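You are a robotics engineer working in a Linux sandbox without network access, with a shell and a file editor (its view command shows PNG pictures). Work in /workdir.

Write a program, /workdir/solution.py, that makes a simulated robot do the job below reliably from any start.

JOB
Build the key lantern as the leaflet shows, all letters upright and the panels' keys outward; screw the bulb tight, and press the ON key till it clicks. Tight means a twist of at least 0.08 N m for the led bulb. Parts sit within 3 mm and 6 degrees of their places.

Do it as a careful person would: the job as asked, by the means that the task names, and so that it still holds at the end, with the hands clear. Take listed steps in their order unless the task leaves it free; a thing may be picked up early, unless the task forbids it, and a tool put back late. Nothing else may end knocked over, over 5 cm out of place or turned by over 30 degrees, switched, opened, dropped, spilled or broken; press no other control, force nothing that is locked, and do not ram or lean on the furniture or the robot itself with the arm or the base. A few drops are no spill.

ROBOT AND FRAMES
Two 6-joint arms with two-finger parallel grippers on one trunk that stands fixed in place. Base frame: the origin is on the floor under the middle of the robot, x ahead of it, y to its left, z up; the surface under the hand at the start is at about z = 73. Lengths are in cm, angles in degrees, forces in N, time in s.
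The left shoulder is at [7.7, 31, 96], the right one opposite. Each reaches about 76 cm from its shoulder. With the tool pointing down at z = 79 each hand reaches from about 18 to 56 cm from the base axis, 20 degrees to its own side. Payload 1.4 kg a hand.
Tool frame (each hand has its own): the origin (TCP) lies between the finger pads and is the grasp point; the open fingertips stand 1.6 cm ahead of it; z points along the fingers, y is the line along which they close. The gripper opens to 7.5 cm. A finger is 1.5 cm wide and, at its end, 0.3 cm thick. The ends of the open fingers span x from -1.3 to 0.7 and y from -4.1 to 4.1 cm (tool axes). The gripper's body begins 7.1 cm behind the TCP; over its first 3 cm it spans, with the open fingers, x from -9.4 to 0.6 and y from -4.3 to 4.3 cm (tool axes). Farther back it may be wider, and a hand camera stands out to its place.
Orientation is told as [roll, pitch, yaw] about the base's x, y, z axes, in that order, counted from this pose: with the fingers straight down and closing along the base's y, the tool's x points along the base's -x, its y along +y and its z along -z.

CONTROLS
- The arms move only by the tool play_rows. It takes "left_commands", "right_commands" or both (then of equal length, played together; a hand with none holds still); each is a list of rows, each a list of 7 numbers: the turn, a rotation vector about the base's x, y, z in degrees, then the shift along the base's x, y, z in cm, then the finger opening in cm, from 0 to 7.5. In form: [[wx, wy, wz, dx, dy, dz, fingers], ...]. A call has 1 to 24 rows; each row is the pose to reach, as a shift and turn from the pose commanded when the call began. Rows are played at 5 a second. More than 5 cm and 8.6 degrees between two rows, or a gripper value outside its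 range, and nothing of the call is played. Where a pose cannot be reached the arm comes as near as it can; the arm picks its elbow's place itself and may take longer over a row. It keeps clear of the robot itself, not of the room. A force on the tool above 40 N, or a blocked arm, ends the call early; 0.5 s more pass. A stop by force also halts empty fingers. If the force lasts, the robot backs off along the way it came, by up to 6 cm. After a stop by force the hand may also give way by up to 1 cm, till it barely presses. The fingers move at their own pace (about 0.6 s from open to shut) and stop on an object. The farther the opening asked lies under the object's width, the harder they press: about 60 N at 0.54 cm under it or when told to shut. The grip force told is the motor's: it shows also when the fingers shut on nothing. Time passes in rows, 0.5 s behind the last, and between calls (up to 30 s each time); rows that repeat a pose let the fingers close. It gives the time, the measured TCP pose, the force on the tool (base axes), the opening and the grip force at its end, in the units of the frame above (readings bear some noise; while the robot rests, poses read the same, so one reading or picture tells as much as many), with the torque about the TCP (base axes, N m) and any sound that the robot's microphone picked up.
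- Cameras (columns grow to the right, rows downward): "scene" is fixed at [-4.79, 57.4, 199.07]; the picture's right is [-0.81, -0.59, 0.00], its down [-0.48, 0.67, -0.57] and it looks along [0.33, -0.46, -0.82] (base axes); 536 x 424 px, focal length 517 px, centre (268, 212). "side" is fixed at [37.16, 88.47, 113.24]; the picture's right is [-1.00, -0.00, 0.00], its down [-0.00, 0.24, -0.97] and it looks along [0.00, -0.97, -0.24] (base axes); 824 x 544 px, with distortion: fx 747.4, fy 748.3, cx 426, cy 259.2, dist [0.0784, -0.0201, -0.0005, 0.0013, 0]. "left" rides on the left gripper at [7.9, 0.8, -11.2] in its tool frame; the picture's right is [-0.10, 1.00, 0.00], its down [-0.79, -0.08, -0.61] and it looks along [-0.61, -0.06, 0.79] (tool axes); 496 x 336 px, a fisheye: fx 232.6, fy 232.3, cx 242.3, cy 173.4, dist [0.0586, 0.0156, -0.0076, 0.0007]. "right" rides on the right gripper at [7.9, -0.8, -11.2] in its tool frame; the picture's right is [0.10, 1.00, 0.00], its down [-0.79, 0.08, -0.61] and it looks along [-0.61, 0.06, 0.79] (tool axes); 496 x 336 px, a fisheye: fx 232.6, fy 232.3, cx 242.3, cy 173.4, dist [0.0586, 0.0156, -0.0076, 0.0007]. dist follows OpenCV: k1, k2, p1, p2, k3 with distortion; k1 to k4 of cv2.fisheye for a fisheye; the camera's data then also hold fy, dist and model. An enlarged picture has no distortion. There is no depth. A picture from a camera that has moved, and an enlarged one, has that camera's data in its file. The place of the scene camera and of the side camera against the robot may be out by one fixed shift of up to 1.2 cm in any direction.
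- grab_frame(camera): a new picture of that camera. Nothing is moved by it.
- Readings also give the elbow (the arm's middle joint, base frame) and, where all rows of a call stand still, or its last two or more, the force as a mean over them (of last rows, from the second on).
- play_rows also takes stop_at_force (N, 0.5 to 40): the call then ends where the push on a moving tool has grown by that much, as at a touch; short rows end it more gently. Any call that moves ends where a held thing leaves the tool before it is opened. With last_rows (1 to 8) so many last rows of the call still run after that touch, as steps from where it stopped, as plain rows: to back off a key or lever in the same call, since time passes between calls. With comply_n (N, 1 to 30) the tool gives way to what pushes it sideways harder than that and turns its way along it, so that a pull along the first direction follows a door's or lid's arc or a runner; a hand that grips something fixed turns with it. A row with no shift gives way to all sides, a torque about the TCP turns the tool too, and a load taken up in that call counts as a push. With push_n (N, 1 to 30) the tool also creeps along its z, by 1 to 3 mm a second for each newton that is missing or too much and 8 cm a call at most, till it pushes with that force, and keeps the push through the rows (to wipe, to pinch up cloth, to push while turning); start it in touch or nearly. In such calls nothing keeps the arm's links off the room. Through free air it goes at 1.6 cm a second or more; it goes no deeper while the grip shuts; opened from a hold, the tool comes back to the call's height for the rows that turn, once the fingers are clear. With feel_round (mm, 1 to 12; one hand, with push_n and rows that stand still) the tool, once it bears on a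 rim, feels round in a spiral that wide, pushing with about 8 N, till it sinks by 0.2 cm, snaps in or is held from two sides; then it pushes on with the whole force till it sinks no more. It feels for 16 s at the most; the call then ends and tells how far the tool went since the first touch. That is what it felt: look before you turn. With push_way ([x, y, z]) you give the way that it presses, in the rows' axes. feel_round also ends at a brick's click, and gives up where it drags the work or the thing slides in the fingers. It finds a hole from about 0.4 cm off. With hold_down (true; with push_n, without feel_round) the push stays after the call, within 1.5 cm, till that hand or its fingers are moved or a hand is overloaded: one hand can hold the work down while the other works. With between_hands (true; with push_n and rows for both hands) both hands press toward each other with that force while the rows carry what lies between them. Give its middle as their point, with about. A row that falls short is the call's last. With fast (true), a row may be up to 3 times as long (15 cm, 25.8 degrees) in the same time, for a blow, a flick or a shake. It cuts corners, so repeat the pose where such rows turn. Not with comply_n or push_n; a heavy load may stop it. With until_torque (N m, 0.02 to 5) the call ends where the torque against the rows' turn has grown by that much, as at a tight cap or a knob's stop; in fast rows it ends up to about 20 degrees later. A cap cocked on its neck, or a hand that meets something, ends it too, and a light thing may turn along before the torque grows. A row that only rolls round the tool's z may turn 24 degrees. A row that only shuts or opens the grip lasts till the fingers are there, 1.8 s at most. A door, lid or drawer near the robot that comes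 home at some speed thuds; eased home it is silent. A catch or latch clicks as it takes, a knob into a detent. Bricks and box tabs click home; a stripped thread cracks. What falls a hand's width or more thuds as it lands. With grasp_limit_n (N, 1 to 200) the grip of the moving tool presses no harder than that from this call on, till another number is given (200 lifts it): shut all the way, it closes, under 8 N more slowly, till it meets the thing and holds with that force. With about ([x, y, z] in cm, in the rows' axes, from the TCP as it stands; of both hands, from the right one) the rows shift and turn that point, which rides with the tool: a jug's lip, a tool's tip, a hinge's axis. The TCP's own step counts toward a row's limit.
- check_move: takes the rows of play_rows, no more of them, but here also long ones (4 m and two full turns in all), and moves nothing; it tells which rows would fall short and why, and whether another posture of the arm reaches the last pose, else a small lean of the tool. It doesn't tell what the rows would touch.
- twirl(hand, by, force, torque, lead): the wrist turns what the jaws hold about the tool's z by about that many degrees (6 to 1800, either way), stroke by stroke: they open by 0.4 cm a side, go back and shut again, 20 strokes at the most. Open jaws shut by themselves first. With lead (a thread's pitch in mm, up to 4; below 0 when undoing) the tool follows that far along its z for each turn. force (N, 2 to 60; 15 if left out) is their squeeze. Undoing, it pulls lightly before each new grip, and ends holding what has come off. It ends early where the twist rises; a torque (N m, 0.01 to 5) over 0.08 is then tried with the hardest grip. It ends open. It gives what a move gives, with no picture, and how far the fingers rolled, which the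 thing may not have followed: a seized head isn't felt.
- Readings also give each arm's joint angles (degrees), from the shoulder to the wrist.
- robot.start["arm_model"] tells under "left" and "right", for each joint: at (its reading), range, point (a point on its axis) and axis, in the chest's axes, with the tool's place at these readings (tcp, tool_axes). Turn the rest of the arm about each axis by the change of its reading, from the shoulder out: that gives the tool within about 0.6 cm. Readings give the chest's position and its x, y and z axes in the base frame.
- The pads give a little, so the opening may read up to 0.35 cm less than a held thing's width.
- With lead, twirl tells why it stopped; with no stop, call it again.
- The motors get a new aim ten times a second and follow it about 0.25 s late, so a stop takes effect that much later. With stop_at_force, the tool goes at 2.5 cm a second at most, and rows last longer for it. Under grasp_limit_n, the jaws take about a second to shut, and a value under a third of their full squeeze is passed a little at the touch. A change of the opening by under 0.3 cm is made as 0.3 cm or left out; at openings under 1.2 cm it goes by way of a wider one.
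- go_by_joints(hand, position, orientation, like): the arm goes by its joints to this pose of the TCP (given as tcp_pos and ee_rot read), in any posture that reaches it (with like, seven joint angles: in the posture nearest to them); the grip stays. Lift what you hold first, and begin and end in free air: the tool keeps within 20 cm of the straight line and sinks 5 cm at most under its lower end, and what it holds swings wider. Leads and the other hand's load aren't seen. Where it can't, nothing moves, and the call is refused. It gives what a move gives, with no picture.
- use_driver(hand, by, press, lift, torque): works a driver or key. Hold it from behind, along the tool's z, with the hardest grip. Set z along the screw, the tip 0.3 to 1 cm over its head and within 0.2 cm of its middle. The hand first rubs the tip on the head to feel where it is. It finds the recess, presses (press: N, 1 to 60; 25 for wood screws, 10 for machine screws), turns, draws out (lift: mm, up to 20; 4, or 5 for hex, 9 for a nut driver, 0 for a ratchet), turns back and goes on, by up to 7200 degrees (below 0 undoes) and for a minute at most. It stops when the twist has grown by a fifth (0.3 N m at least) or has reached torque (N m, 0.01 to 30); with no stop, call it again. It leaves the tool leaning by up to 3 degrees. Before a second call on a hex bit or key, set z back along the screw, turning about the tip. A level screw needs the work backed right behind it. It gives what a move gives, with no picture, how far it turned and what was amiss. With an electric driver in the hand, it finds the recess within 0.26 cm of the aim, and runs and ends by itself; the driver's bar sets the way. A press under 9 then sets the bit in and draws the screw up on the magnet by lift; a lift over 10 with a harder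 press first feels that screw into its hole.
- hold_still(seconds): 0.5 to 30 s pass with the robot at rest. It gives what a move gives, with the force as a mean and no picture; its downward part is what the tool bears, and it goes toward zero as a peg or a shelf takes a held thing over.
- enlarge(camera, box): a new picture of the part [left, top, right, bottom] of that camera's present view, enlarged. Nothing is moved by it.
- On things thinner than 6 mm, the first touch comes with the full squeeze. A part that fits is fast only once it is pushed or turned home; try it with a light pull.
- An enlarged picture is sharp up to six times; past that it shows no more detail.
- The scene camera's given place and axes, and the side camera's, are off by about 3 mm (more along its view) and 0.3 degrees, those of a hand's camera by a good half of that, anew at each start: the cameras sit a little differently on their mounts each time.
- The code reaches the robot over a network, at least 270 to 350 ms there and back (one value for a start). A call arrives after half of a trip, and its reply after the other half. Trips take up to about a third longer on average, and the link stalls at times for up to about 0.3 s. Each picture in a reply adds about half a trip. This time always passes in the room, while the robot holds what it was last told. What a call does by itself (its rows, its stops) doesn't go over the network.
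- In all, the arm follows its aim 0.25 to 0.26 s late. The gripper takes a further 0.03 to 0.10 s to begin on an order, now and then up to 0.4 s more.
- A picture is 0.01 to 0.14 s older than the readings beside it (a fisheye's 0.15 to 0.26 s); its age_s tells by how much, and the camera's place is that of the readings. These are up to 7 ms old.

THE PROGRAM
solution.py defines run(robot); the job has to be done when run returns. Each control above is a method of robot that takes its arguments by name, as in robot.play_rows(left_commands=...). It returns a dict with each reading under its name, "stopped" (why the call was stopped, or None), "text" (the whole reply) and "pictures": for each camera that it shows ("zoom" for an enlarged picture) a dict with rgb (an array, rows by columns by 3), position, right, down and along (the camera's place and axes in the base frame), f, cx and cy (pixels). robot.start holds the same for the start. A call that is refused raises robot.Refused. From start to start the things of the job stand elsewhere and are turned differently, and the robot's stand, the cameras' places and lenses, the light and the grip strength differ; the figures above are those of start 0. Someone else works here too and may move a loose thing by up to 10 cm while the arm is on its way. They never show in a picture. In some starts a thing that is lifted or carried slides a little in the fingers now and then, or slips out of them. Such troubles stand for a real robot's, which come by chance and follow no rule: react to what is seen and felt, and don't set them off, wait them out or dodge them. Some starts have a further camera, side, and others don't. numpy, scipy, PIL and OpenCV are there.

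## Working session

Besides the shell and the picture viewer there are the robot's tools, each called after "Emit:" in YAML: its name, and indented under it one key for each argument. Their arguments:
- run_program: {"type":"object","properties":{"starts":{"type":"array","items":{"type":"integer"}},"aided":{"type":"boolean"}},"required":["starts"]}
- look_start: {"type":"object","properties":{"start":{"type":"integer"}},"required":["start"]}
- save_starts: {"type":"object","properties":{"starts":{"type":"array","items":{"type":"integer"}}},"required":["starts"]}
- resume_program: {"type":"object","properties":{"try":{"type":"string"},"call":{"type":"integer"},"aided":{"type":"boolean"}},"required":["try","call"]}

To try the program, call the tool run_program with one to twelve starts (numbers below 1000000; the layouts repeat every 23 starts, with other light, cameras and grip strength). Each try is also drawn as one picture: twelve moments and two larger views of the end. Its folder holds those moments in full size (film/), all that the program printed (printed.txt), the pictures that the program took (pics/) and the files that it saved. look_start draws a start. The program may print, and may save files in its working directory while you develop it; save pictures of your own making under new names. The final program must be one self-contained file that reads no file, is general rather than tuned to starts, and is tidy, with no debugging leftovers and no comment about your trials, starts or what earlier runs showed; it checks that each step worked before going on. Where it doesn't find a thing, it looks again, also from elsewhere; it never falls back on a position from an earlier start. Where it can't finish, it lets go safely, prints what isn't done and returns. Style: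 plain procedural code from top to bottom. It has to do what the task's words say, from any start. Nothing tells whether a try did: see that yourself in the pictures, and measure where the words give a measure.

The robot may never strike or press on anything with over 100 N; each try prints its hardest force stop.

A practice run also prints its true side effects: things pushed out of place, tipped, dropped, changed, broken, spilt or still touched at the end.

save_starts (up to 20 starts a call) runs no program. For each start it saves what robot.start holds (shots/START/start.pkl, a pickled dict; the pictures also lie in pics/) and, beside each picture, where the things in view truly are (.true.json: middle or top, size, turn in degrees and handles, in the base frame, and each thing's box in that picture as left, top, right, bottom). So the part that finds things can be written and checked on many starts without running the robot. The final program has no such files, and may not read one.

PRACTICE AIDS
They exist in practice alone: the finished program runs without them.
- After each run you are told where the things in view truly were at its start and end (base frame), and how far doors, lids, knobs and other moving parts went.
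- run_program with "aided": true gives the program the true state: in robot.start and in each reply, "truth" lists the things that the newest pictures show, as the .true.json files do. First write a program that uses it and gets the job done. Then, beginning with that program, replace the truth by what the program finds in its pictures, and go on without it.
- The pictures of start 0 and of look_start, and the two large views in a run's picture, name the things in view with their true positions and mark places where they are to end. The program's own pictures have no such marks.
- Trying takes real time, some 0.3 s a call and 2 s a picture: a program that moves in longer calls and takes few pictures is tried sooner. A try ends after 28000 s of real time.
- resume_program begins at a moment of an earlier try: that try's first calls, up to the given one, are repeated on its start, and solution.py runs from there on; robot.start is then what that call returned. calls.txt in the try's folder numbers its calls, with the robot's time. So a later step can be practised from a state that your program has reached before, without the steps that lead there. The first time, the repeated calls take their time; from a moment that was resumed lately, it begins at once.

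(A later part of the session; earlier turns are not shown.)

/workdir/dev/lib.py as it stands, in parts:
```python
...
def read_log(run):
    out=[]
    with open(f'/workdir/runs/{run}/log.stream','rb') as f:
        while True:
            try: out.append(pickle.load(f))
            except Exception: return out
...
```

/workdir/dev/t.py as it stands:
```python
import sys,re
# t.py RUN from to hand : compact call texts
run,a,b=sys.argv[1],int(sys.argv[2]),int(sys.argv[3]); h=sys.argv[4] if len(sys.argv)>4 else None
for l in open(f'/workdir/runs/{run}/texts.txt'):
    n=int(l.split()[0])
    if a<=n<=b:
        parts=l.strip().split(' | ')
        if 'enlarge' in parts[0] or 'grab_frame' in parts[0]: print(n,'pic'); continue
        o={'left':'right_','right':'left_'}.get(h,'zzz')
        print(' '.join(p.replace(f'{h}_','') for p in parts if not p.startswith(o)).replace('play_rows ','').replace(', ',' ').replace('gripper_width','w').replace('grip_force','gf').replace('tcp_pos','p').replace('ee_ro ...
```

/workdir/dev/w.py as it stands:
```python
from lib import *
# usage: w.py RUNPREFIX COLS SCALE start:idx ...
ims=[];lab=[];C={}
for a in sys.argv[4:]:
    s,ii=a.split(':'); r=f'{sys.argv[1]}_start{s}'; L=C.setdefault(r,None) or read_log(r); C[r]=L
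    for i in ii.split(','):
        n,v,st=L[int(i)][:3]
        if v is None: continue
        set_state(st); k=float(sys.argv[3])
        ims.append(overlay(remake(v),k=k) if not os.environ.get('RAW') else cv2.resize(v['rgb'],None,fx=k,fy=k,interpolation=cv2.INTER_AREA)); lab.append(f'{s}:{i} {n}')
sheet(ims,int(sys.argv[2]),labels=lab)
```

View /workdir/m.png

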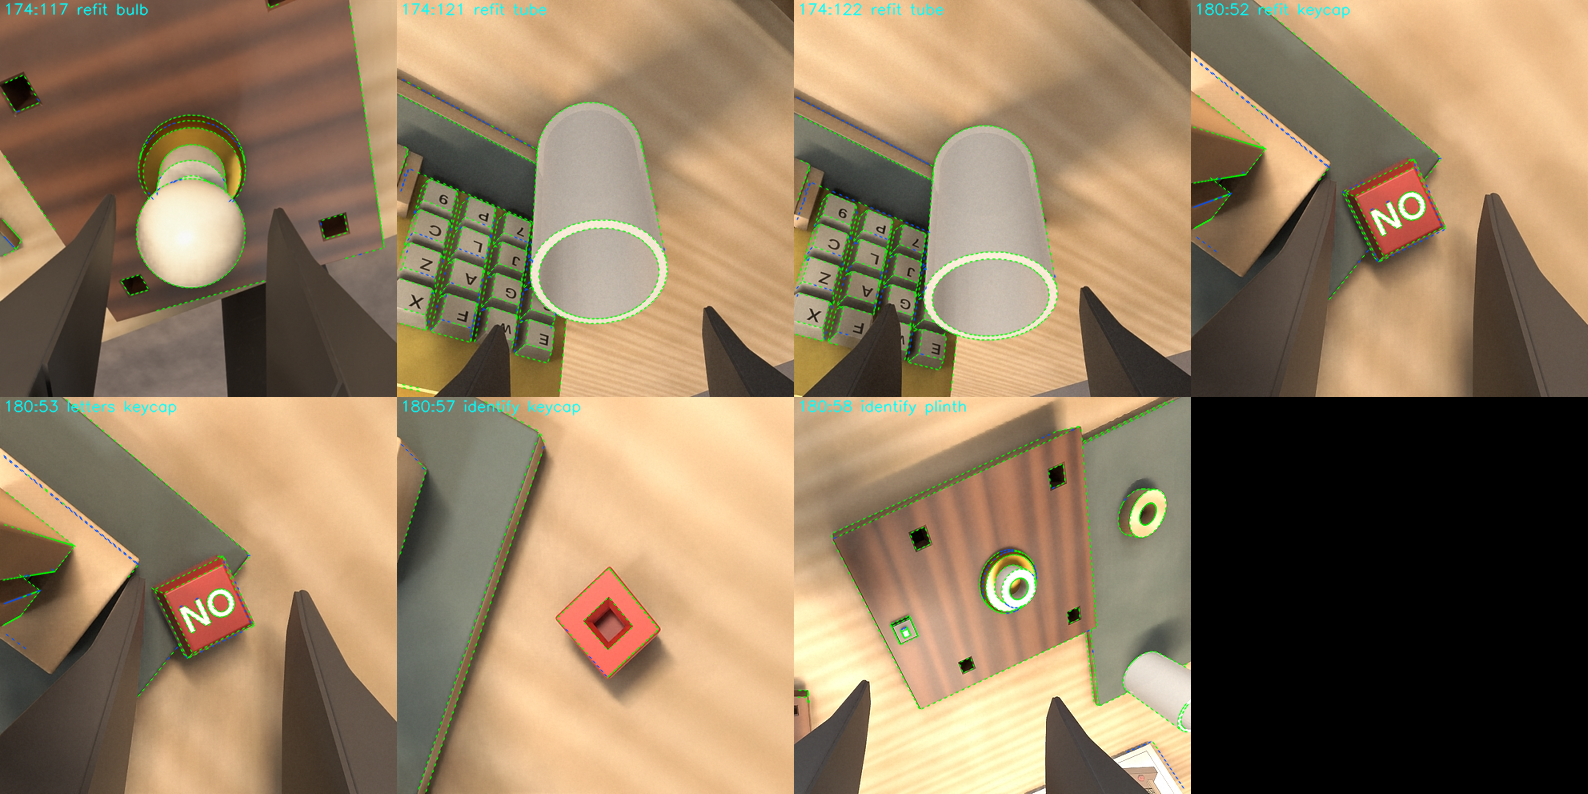

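```bash
cd /workdir/dev; python3 r8.py 037_start180:59:keycap; sed -n 178,186p ../runs/037_start176/log.txt | cut -c1-130; python3 t.py 037_start176 331 337 right | cut -c1-170; sed -n 74,110p ../runs/037_start186/log.txt | cut -c1-130;  python3 t.py 037_start186 146 160 right | cut -c1-170; python3 w.py 037 4 0.8 176:180,181,182,184 186:76,77,81,82,86,87,95,96
```

```text
keycap at [ 57.12 -58.58  74.35] axis [ 0.05  0.06 -1.  ]
left unreachable -158.0 -158.0
right n=722 best 0.20 by room tilt 22 margin 2
right n=722 best 0.16 by room tilt 33 margin 19
right n=722 best 0.12 by room tilt 12 margin 4
right takings [ 57.35  80.25  90.23 101.85    inf    inf]
truth [{'name': 'red keycap', 'centre': [56.6, -58.5, 73.7], 'size': [1.8, 1.8, 1.4], 'yaw': 161.0, 'tilt': 180, 'foot_top_z': [73.0, 74.3]}]
177 c331 t=646 seen post 1 [ 0.05 -0.04  1.03 -0.02 -0.07  0.19]
178 c332 t=649 sunk post 1 [-0.13 -0.12 -0.01 -0.11  0.19 -0.31]
179 c336 t=654 refit post 1 [ 0.9  12.   39.04 37.24 40.22]
180 c336 t=654 left post 1 [ 0.02 -0.28 -0.03 -0.94  0.02 -1.63]
181 c336 t=654 DONE post 1 
182 c336 t=654 plan post 2 ('right', 14, 7, 34)
183 c339 t=661 TROUBLE post 2 the right arm was stopped: stopped in row 15 (right hand): the force on the tool passed its limit at
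184 c342 t=667 refit post 2 [ 0.7   1.   12.96 12.13 11.71]
185 c344 t=671 identify plinth [ 0.77 87.65  0.  ]
331 pic
332 {} [7] t: 649.1 p: [42.21 -12.83 84.57] r: [-5.7 -23.5 -6.4] force: [-1.8 0.6 9.7] mean force: [-1.02 0.33 9.65] torque: [0.06 0.15 0.02] w: 1.73 gf: 47.3 right joint
333 {} [2] t: 650.4 p: [42.28 -12.78 84.54] r: [-5.4 -23.5 -6.5] force: [-1.5 0.8 0.9] torque: [0.02 0.05 0.0] w: 1.73 gf: 46.6 right joints allow a turn about the tool's
334 {'grasp_limit_n': 200} [4] t: 652.0 p: [42.29 -12.78 84.54] r: [-5.4 -23.5 -6.5] force: [0.1 -0.5 -0.4] mean force: [-0.08 0.02 -0.59] torque: [0.02 0.03 -0.04] w: 3.
335 {} [6] t: 654.1 p: [42.19 -12.79 88.72] r: [-5.2 -23.6 -6.5] force: [0.7 -1.2 -1.3] torque: [0.04 -0.02 0.02] w: 3.43 gf: 0.1 right joints allow a turn about the tool
336 pic
337 {} [15] t: 659.1 p: [57.12 -40.99 87.6] r: [3.4 -25.4 -6.1] force: [-1.2 0.4 0.3] torque: [0.02 -0.07 -0.07] w: 3.43 gf: 0.0 right joints allow a turn about the tool'
 73 c146 t=294 refit keycap [ 0.48  1.    0.22  0.18 -1.07]
 74 c146 t=294 onward keycap inf
 75 c146 t=294 stopover keycap [ 45.13  -3.65  73.9  234.51]
 76 c149 t=303 refit keycap [ 0.52  1.    0.49  0.41 -1.96]
 77 c158 t=319 identify keycap [0.77 8.57 1.  ]
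 78 c158 t=319 left keycap [-12.45   7.01   0.72  23.48 116.32 110.35]
 79 c158 t=319 plan keycap ('right', 89, 10, 45)
 80 c162 t=331 TROUBLE keycap the right arm was stopped: stopped in row 8 (right hand): the force on the tool passed its limit at 
 81 c167 t=344 identify plinth [ 0.82 63.09  0.  ]
 82 c171 t=354 identify keycap [0.82 8.04 1.  ]
 83 c171 t=354 plan keycap ('left', 104, 66, 60)
 84 c175 t=369 refit keycap [ 0.35 12.   -3.92 -3.65 -3.15]
 85 c175 t=369 letters keycap [-3.92 89.76]
 86 c179 t=374 refit keycap [ 0.31  4.   -3.62 -3.48 -4.11]
 87 c179 t=374 letters keycap [-2.5   2.17]
 88 c179 t=374 TROUBLE keycap the keycap is not as it was
 89 c183 t=386 identify plinth [ 0.7  47.04  0.  ]
 90 c185 t=390 identify plinth [ 0.86 68.55  0.  ]
 91 c187 t=394 identify keycap [0.85 7.12 1.  ]
 92 c187 t=394 plan keycap ('left', 344, 48, 52)
 93 c191 t=410 refit keycap [ 0.66 12.   -2.39  2.34  2.36]
 94 c191 t=410 letters keycap [  0.39 179.33]
 95 c195 t=415 refit keycap [ 0.83 12.   -3.91 -2.02  5.04]
 96 c195 t=415 letters keycap [ 0.   89.82]
 97 c195 t=415 TROUBLE keycap the keycap is not as it was
 98 c199 t=427 identify plinth [ 0.76 58.3   0.  ]
 99 c201 t=431 identify keycap [0.78 6.42 1.  ]
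100 c201 t=431 plan keycap ('left', 150, 43, 42)
101 c205 t=444 refit keycap [0.81 1.   6.4  6.05 6.26]
102 c205 t=444 letters keycap [  0.15 180.  ]
103 c208 t=448 refit keycap [ 0.89 12.    6.37  6.79  6.79]
104 c208 t=448 letters keycap [ 0.   89.99]
105 c211 t=453 closed keycap [ 1.7   0.62 -0.59 -0.91  0.95 -0.65  1.09]
106 c213 t=455 refit keycap [ 0.83 12.    2.75  3.03  3.13]
107 c213 t=455 onward keycap inf
108 c213 t=455 TROUBLE keycap the left hand finds no place for the keycap
109 c215 t=459 refit keycap [0.92 1.   4.66 4.2  3.96]
146 pic
147 {} [24] t: 301.2 p: [43.65 -2.61 84.12] r: [3.7 1.9 -38.7] force: [-0.2 -0.2 1.4] torque: [-0.04 -0.02 0.05] w: 1.27 gf: 29.5 right joints allow a turn about the tool
148 {} [3] t: 302.6 p: [43.42 -2.7 78.42] r: [2.4 3.1 -38.9] force: [0.6 -1.0 6.9] torque: [-0.05 0.0 -0.04] w: 1.27 gf: 29.4 right joints allow a turn about the tool's z
149 pic
150 {} [4] t: 305.0 p: [43.5 -2.65 78.26] r: [3.1 2.8 -38.1] force: [1.0 -1.0 14.7] torque: [-0.09 0.02 0.01] w: 1.27 gf: 29.7 right joints allow a turn about the tool's 
151 {} [4] t: 306.8 p: [43.59 -2.65 78.19] r: [3.5 2.6 -38.3] force: [-0.1 -0.2 17.5] torque: [-0.02 0.05 0.03] w: 1.27 gf: 29.4 right joints allow a turn about the tool'
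152 {} [4] t: 308.5 p: [43.62 -2.62 78.14] r: [3.7 2.7 -38.6] force: [0.0 -0.7 19.0] torque: [-0.04 0.05 0.0] w: 1.27 gf: 29.9 right joints allow a turn about the tool's 
153 {} [11] t: 311.6 p: [43.58 -2.43 78.07] r: [4.2 3.0 -38.5] force: [-1.9 -1.8 19.5] torque: [-0.04 -0.01 -0.02] w: 1.27 gf: 29.2 right joints allow a turn about the to
154 {'grasp_limit_n': 200} [5] t: 313.4 p: [43.94 -2.28 78.12] r: [5.0 2.7 -38.6] force: [1.0 0.5 5.8] mean force: [1.96 0.15 5.76] torque: [-0.08 0.03 0.01] w: 2.59 gf: 
155 {} [4] t: 315.2 p: [44.05 -2.29 80.58] r: [5.0 2.7 -38.6] force: [0.8 0.6 -1.3] torque: [0.01 -0.02 0.02] w: 2.59 gf: 0.0 right joints allow a turn about the tool's z
156 {} [3] t: 316.9 p: [44.15 -4.76 84.4] r: [19.6 4.3 -26.0] force: [3.0 1.5 -1.2] torque: [-0.04 0.03 -0.04] w: 2.59 gf: 0.0 right joints allow a turn about the tool's 
157 {} [3] t: 318.9 p: [44.05 -6.51 87.4] r: [30.4 -0.9 -15.7] force: [1.6 1.3 -0.3] torque: [-0.06 0.04 -0.03] w: 7.46 gf: 0.0 right joints allow a turn about the tool's
158 pic
159 {} [9] t: 326.1 p: [43.29 -5.16 83.33] r: [22.7 -29.8 14.3] force: [1.7 1.2 -0.9] torque: [-0.01 0.02 0.02] w: 7.46 gf: 0.1 right joints allow a turn about the tool's
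160 {} [8] t: 328.8 p: [43.9 -3.65 78.58] r: [-3.0 -45.1 51.7] force: [-1.0 -0.1 0.7] torque: [-0.01 0.02 0.04] w: 3.14 gf: 0.1 right joints allow a turn about the tool's
```

View /workdir/m.png

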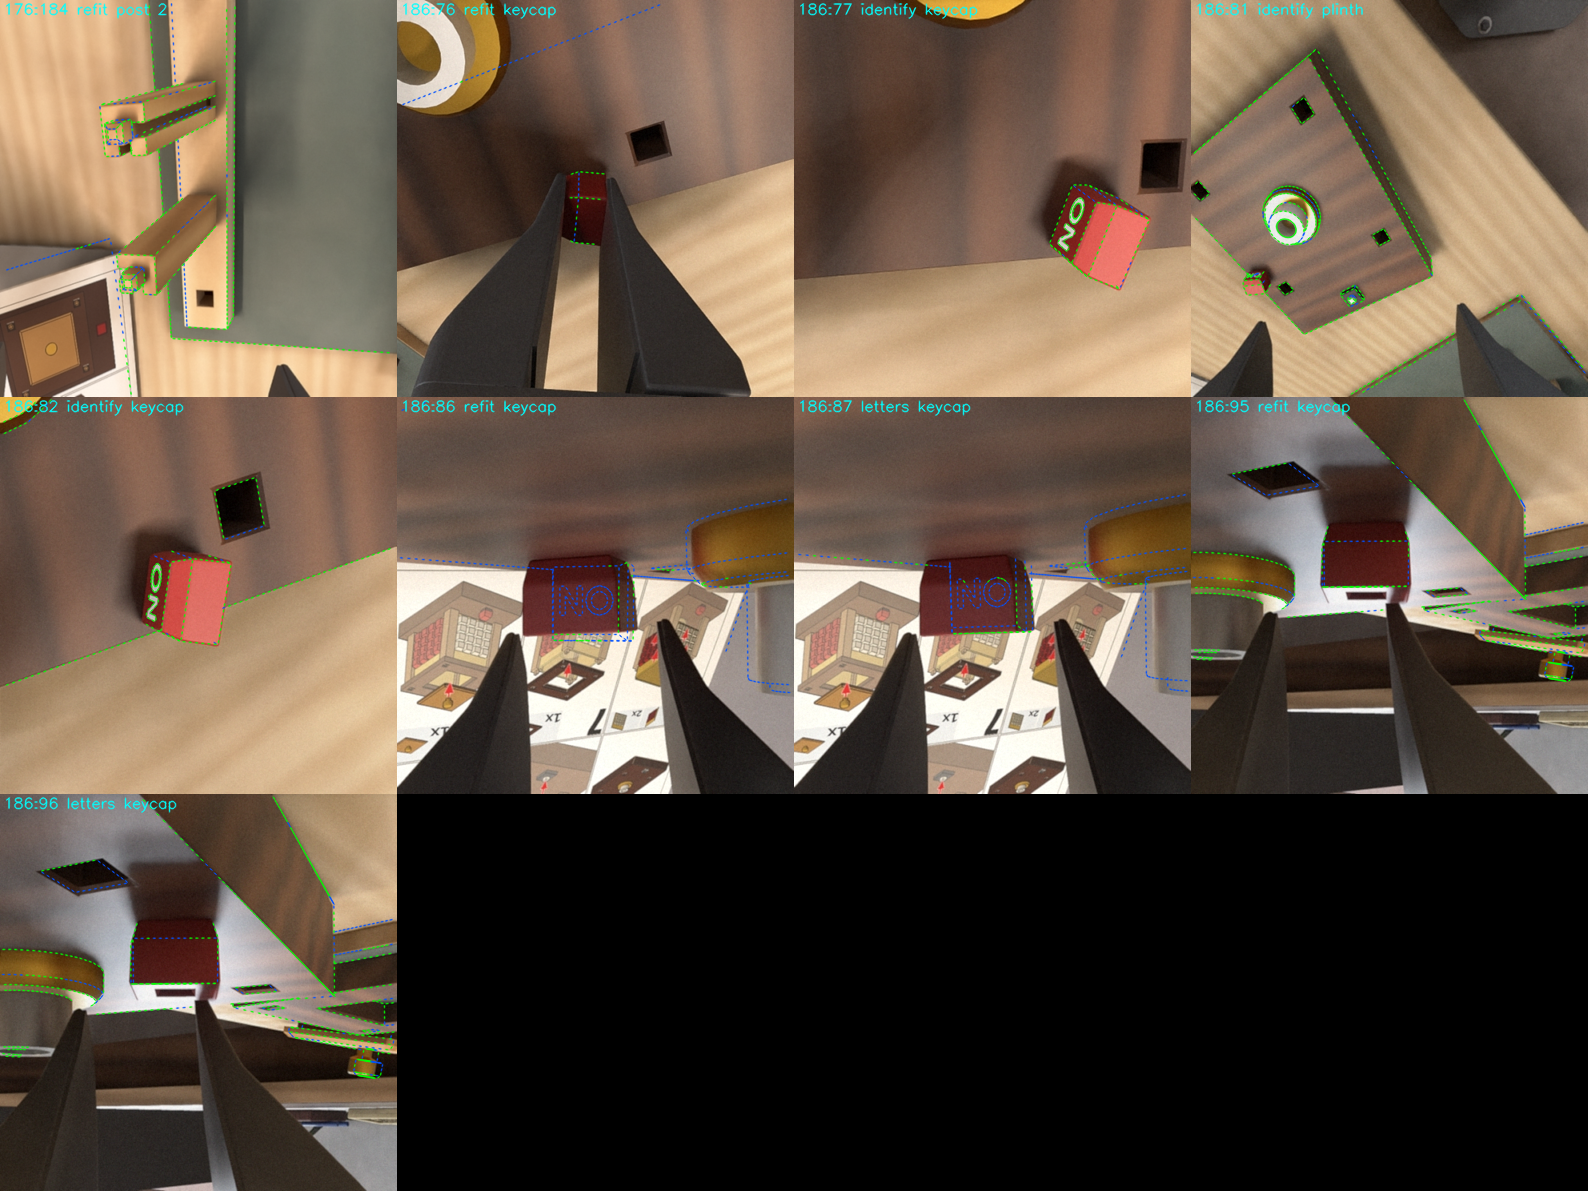

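```bash
cd /workdir/dev; cat > mv.py <<'E'
from lib import *
import glob
# mv.py PREFIX : true moves of plinth and boards between log entries
for r in sorted(glob.glob('/workdir/runs/%s*'%sys.argv[1])):
    r=os.path.basename(r); last={}; out=[]
    for i,e in enumerate(read_log(r)):
        for t in e[5] or []:
            n=t['name']
            if any(w in n for w in sys.argv[2:] or ('plinth','board')):
                p=np.r_[t['centre'][:2],t['yaw']/8]
                if n in last and norm((p-last[n]+22.5)%45-22.5)>.6: out.append('%s@%d[%s] %s'%(n[-11:],i,e[0],(((p-last[n]+22.5)%45-22.5)*(1,1,8)).round(1)))
                last[n]=p
    print(r,*out,sep='\n   ')
E
python3 mv.py 037; sed -n 126,147p ../runs/037_start181/log.txt | cut -c1-130;  sed -n 20,24p ../runs/037_start175/log.txt | cut -c1-130; sed -n 34,62p ../runs/037_start175/log.txt | cut -c1-130
```

```text
037_start174
   tern plinth@42[refit plinth] [  -5.4    1.2 -164. ]
037_start175
   tern plinth@25[identify keycap] [ 4.3 -1.6  3. ]
   tern plinth@46[refit plinth] [-1.3 -0.7  0. ]
   tern plinth@47[refit plinth] [-16.7   2.3 -11. ]
   tern plinth@48[identify plinth] [1.9 0.6 0. ]
037_start176
   tern plinth@61[refit plinth] [-1.3 -0.5  7. ]
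   tern plinth@62[refit plinth] [-10.7   5.1 -24. ]
   tern plinth@63[identify plinth] [1.2 0.  0. ]
037_start180
   tern plinth@45[refit plinth] [-0.6 -0.5  6. ]
   tern plinth@46[refit plinth] [-11.6   4.9  -4. ]
   tern plinth@47[identify plinth] [ 0.5 -0.4 -1. ]
037_start181
   tern plinth@41[refit plinth] [-0.5 -0.4 -2. ]
   tern plinth@42[refit plinth] [ -7.8   0.7 115. ]
   tern plinth@49[refit plinth] [-0.4  0.5  3. ]
   tern plinth@50[refit plinth] [-2.3  1.5 19. ]
   tern plinth@51[identify plinth] [ 0.2 -0.3 -8. ]
037_start182
   tern plinth@38[refit plinth] [-11.    0.5 -90. ]
   tern plinth@39[identify plinth] [ 0.6 -0.1  1. ]
037_start183
   tern plinth@40[refit plinth] [-0.7 -0.3  1. ]
   tern plinth@41[refit plinth] [  -6.     4.7 -129. ]
   panel board@333[closed panel 4] [-0.5  0.2 -3. ]
037_start184
   tern plinth@38[refit plinth] [ -5.4   2.5 165. ]
037_start185
   tern plinth@50[refit plinth] [-6.3  3.9 87. ]
037_start186
   tern plinth@39[refit plinth] [-0.1 -0.1 -7. ]
   tern plinth@40[refit plinth] [-12.3   4.2 -79. ]
   tern plinth@53[identify keycap] [ 4.8 -3.6 -2. ]
037_start188
   tern plinth@42[refit plinth] [-0.7  0.5  0. ]
   tern plinth@43[refit plinth] [ -13.8   -0.4 -135. ]
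   tern plinth@44[identify plinth] [ 0.2 -0.6  0. ]
037_start189
   tern plinth@42[refit plinth] [-0.6 -0.2  0. ]
   tern plinth@43[refit plinth] [ -12.5    3.6 -123. ]
125 c260 t=510 refit bulb [0.87 1.   6.33 5.78 5.58]
126 c269 t=524 stroke bulb [-0.8  26.28   inf   inf]
127 c272 t=529 DONE bulb 
128 c272 t=529 plan tube ('left', 9, 6, 0)
129 c275 t=538 refit tube [  0.06   4.   -22.55 -19.04 -20.32]
130 c275 t=538 TROUBLE tube the tube is not as it was
131 c278 t=543 identify tube [0.63 9.13 1.  ]
132 c280 t=548 identify tube [ 0.68 12.07  1.  ]
133 c282 t=552 identify tube [0.55 5.32 1.  ]
134 c284 t=557 identify tube [ 0.69 12.35  1.  ]
135 c286 t=562 identify plinth [ 0.83 69.22  0.  ]
136 c286 t=562 plan tube ('left', 38, 16, 15)
137 c289 t=570 refit tube [  0.48  12.   -11.05  -6.33   0.34]
138 c289 t=570 TROUBLE tube the tube is not as it was
139 c292 t=574 identify tube [0.6 7.8 1. ]
140 c294 t=580 identify tube [ 0.71 13.66  1.  ]
141 c296 t=586 identify plinth [ 0.8  65.21  0.  ]
142 c296 t=586 plan tube ('left', 77, 7, 27)
143 c298 t=591 refit tube [  0.29  12.   -10.84 -10.21  -6.17]
144 c298 t=591 TROUBLE tube the tube is not as it was
145 c301 t=596 identify tube [0.61 8.23 1.  ]
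146 c303 t=601 identify tube [ 0.67 11.34  1.  ]
 19 c36 t=66 wide right 
 20 c37 t=66 identify keycap [0.82 7.81 1.  ]
 21 c39 t=72 identify plinth [ 0.86 74.96  0.  ]
 22 c39 t=72 TROUBLE plinth the right camera finds no place to look from
 23 c41 t=76 identify plinth [ 0.82 63.94  0.  ]
 33 c66 t=127 rack panel 3 [41.59  0.83  0.26]
 34 c67 t=127 rack panel 4 [22.89 -0.02  0.27]
 35 c67 t=127 SURVEYED  
 36 c67 t=127 site  [ 36.98  -0.35   2.96 182.96 579.12]
 37 c67 t=127 plan plinth ('left', 9, 5, 19)
 38 c70 t=138 refit plinth [  0.21  12.   -55.91 -50.86 -39.68]
 39 c70 t=138 TROUBLE plinth the plinth is not as it was
 40 c73 t=148 identify plinth [ 0.87 63.78  0.  ]
 41 c73 t=148 site  [ 37.18  -1.18   4.35 210.22 905.51]
 42 c73 t=148 plan plinth ('right', 30, 25, 20)
 43 c76 t=158 refit plinth [  0.84  12.   -25.18 -21.25  43.85]
 44 c80 t=163 refit plinth [  0.83  12.   -34.21 -25.56  45.87]
 45 c84 t=169 closed plinth [ 2.38 -0.15 -0.15 -0.39 -0.02  0.02 -0.82]
 46 c86 t=171 refit plinth [ 0.8   1.   42.84 39.99 38.4 ]
 47 c88 t=175 refit plinth [ 0.79  1.   40.96 38.85 37.28]
 48 c97 t=188 identify plinth [ 0.83 66.54  0.  ]
 49 c97 t=188 DONE plinth 
 50 c97 t=188 plan keycap ('right', 245, 74, 20)
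 51 c100 t=195 refit keycap [ 0.02 12.   -8.96 -9.88 -8.16]
 52 c100 t=195 letters keycap [-8.94  0.69]
 53 c100 t=195 TROUBLE keycap the keycap is not as it was
 54 c103 t=202 identify plinth [ 0.83 66.8   0.  ]
 55 c105 t=208 identify keycap [0.88 5.64 0.  ]
 56 c105 t=208 plan keycap ('right', 154, 57, 25)
 57 c108 t=219 refit keycap [ 0.45 12.   -2.65 -2.94 -0.4 ]
 58 c108 t=219 letters keycap [0.09 1.25]
 59 c108 t=219 TROUBLE keycap the keycap is not as it was
 60 c111 t=226 identify plinth [ 0.81 62.5   0.  ]
 61 c111 t=226 TROUBLE keycap the right camera finds no place to look from
```

```bash
cd /workdir/dev; python3 mv.py 037_start181 tube;  python3 mv.py 037_start175 keycap | head -8; sed -n 147,160p ../runs/037_start181/log.txt | cut -c1-130; python3 w.py 037 4 0.75 181:129,131,132,134,137,140,143,146 175:20,51,55,57
```

```text
037_start181
   rosted tube@129[refit tube] [2.  5.4 0. ]
   rosted tube@145[identify tube] [-0.7  0.1  1. ]
   rosted tube@158[refit tube] [-17.7 -21.6 -32. ]
037_start175
   red keycap@73[refit keycap] [-13.3 -18.3  21. ]
   red keycap@74[identify keycap] [-0.6 -0.3  0. ]
   red keycap@85[refit keycap] [  -4.8    2.7 -108. ]
   red keycap@97[refit keycap] [ 3.  21.9 70. ]
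   red keycap@108[refit keycap] [ -6.5   5.1 -78. ]
146 c303 t=601 identify tube [ 0.67 11.34  1.  ]
147 c305 t=606 identify tube [ 0.66 10.78  1.  ]
148 c307 t=611 identify tube [0.55 5.44 1.  ]
149 c309 t=611 identify tube [ 0.93 25.46  1.  ]
150 c311 t=618 identify tube [ 0.96 27.08  1.  ]
151 c313 t=624 identify plinth [ 0.8  64.64  0.  ]
152 c313 t=624 plan tube ('left', 15, 9, 30)
153 c315 t=628 refit tube [ 0.97  1.   27.57 26.01 25.04]
154 c318 t=632 refit tube [ 0.98  1.   28.11 26.46 25.49]
155 c321 t=637 closed tube [ 4.86 -0.16 -0.01 -0.08  0.14 -0.21 -0.14]
156 c323 t=639 refit tube [ 0.95  1.   22.84 21.44 20.61]
157 c323 t=639 onward tube 6.0
158 c325 t=644 refit tube [ 0.92  1.   21.61 20.36 19.55]
159 c329 t=649 refit tube [ 0.95  1.   22.75 20.95 20.52]
```

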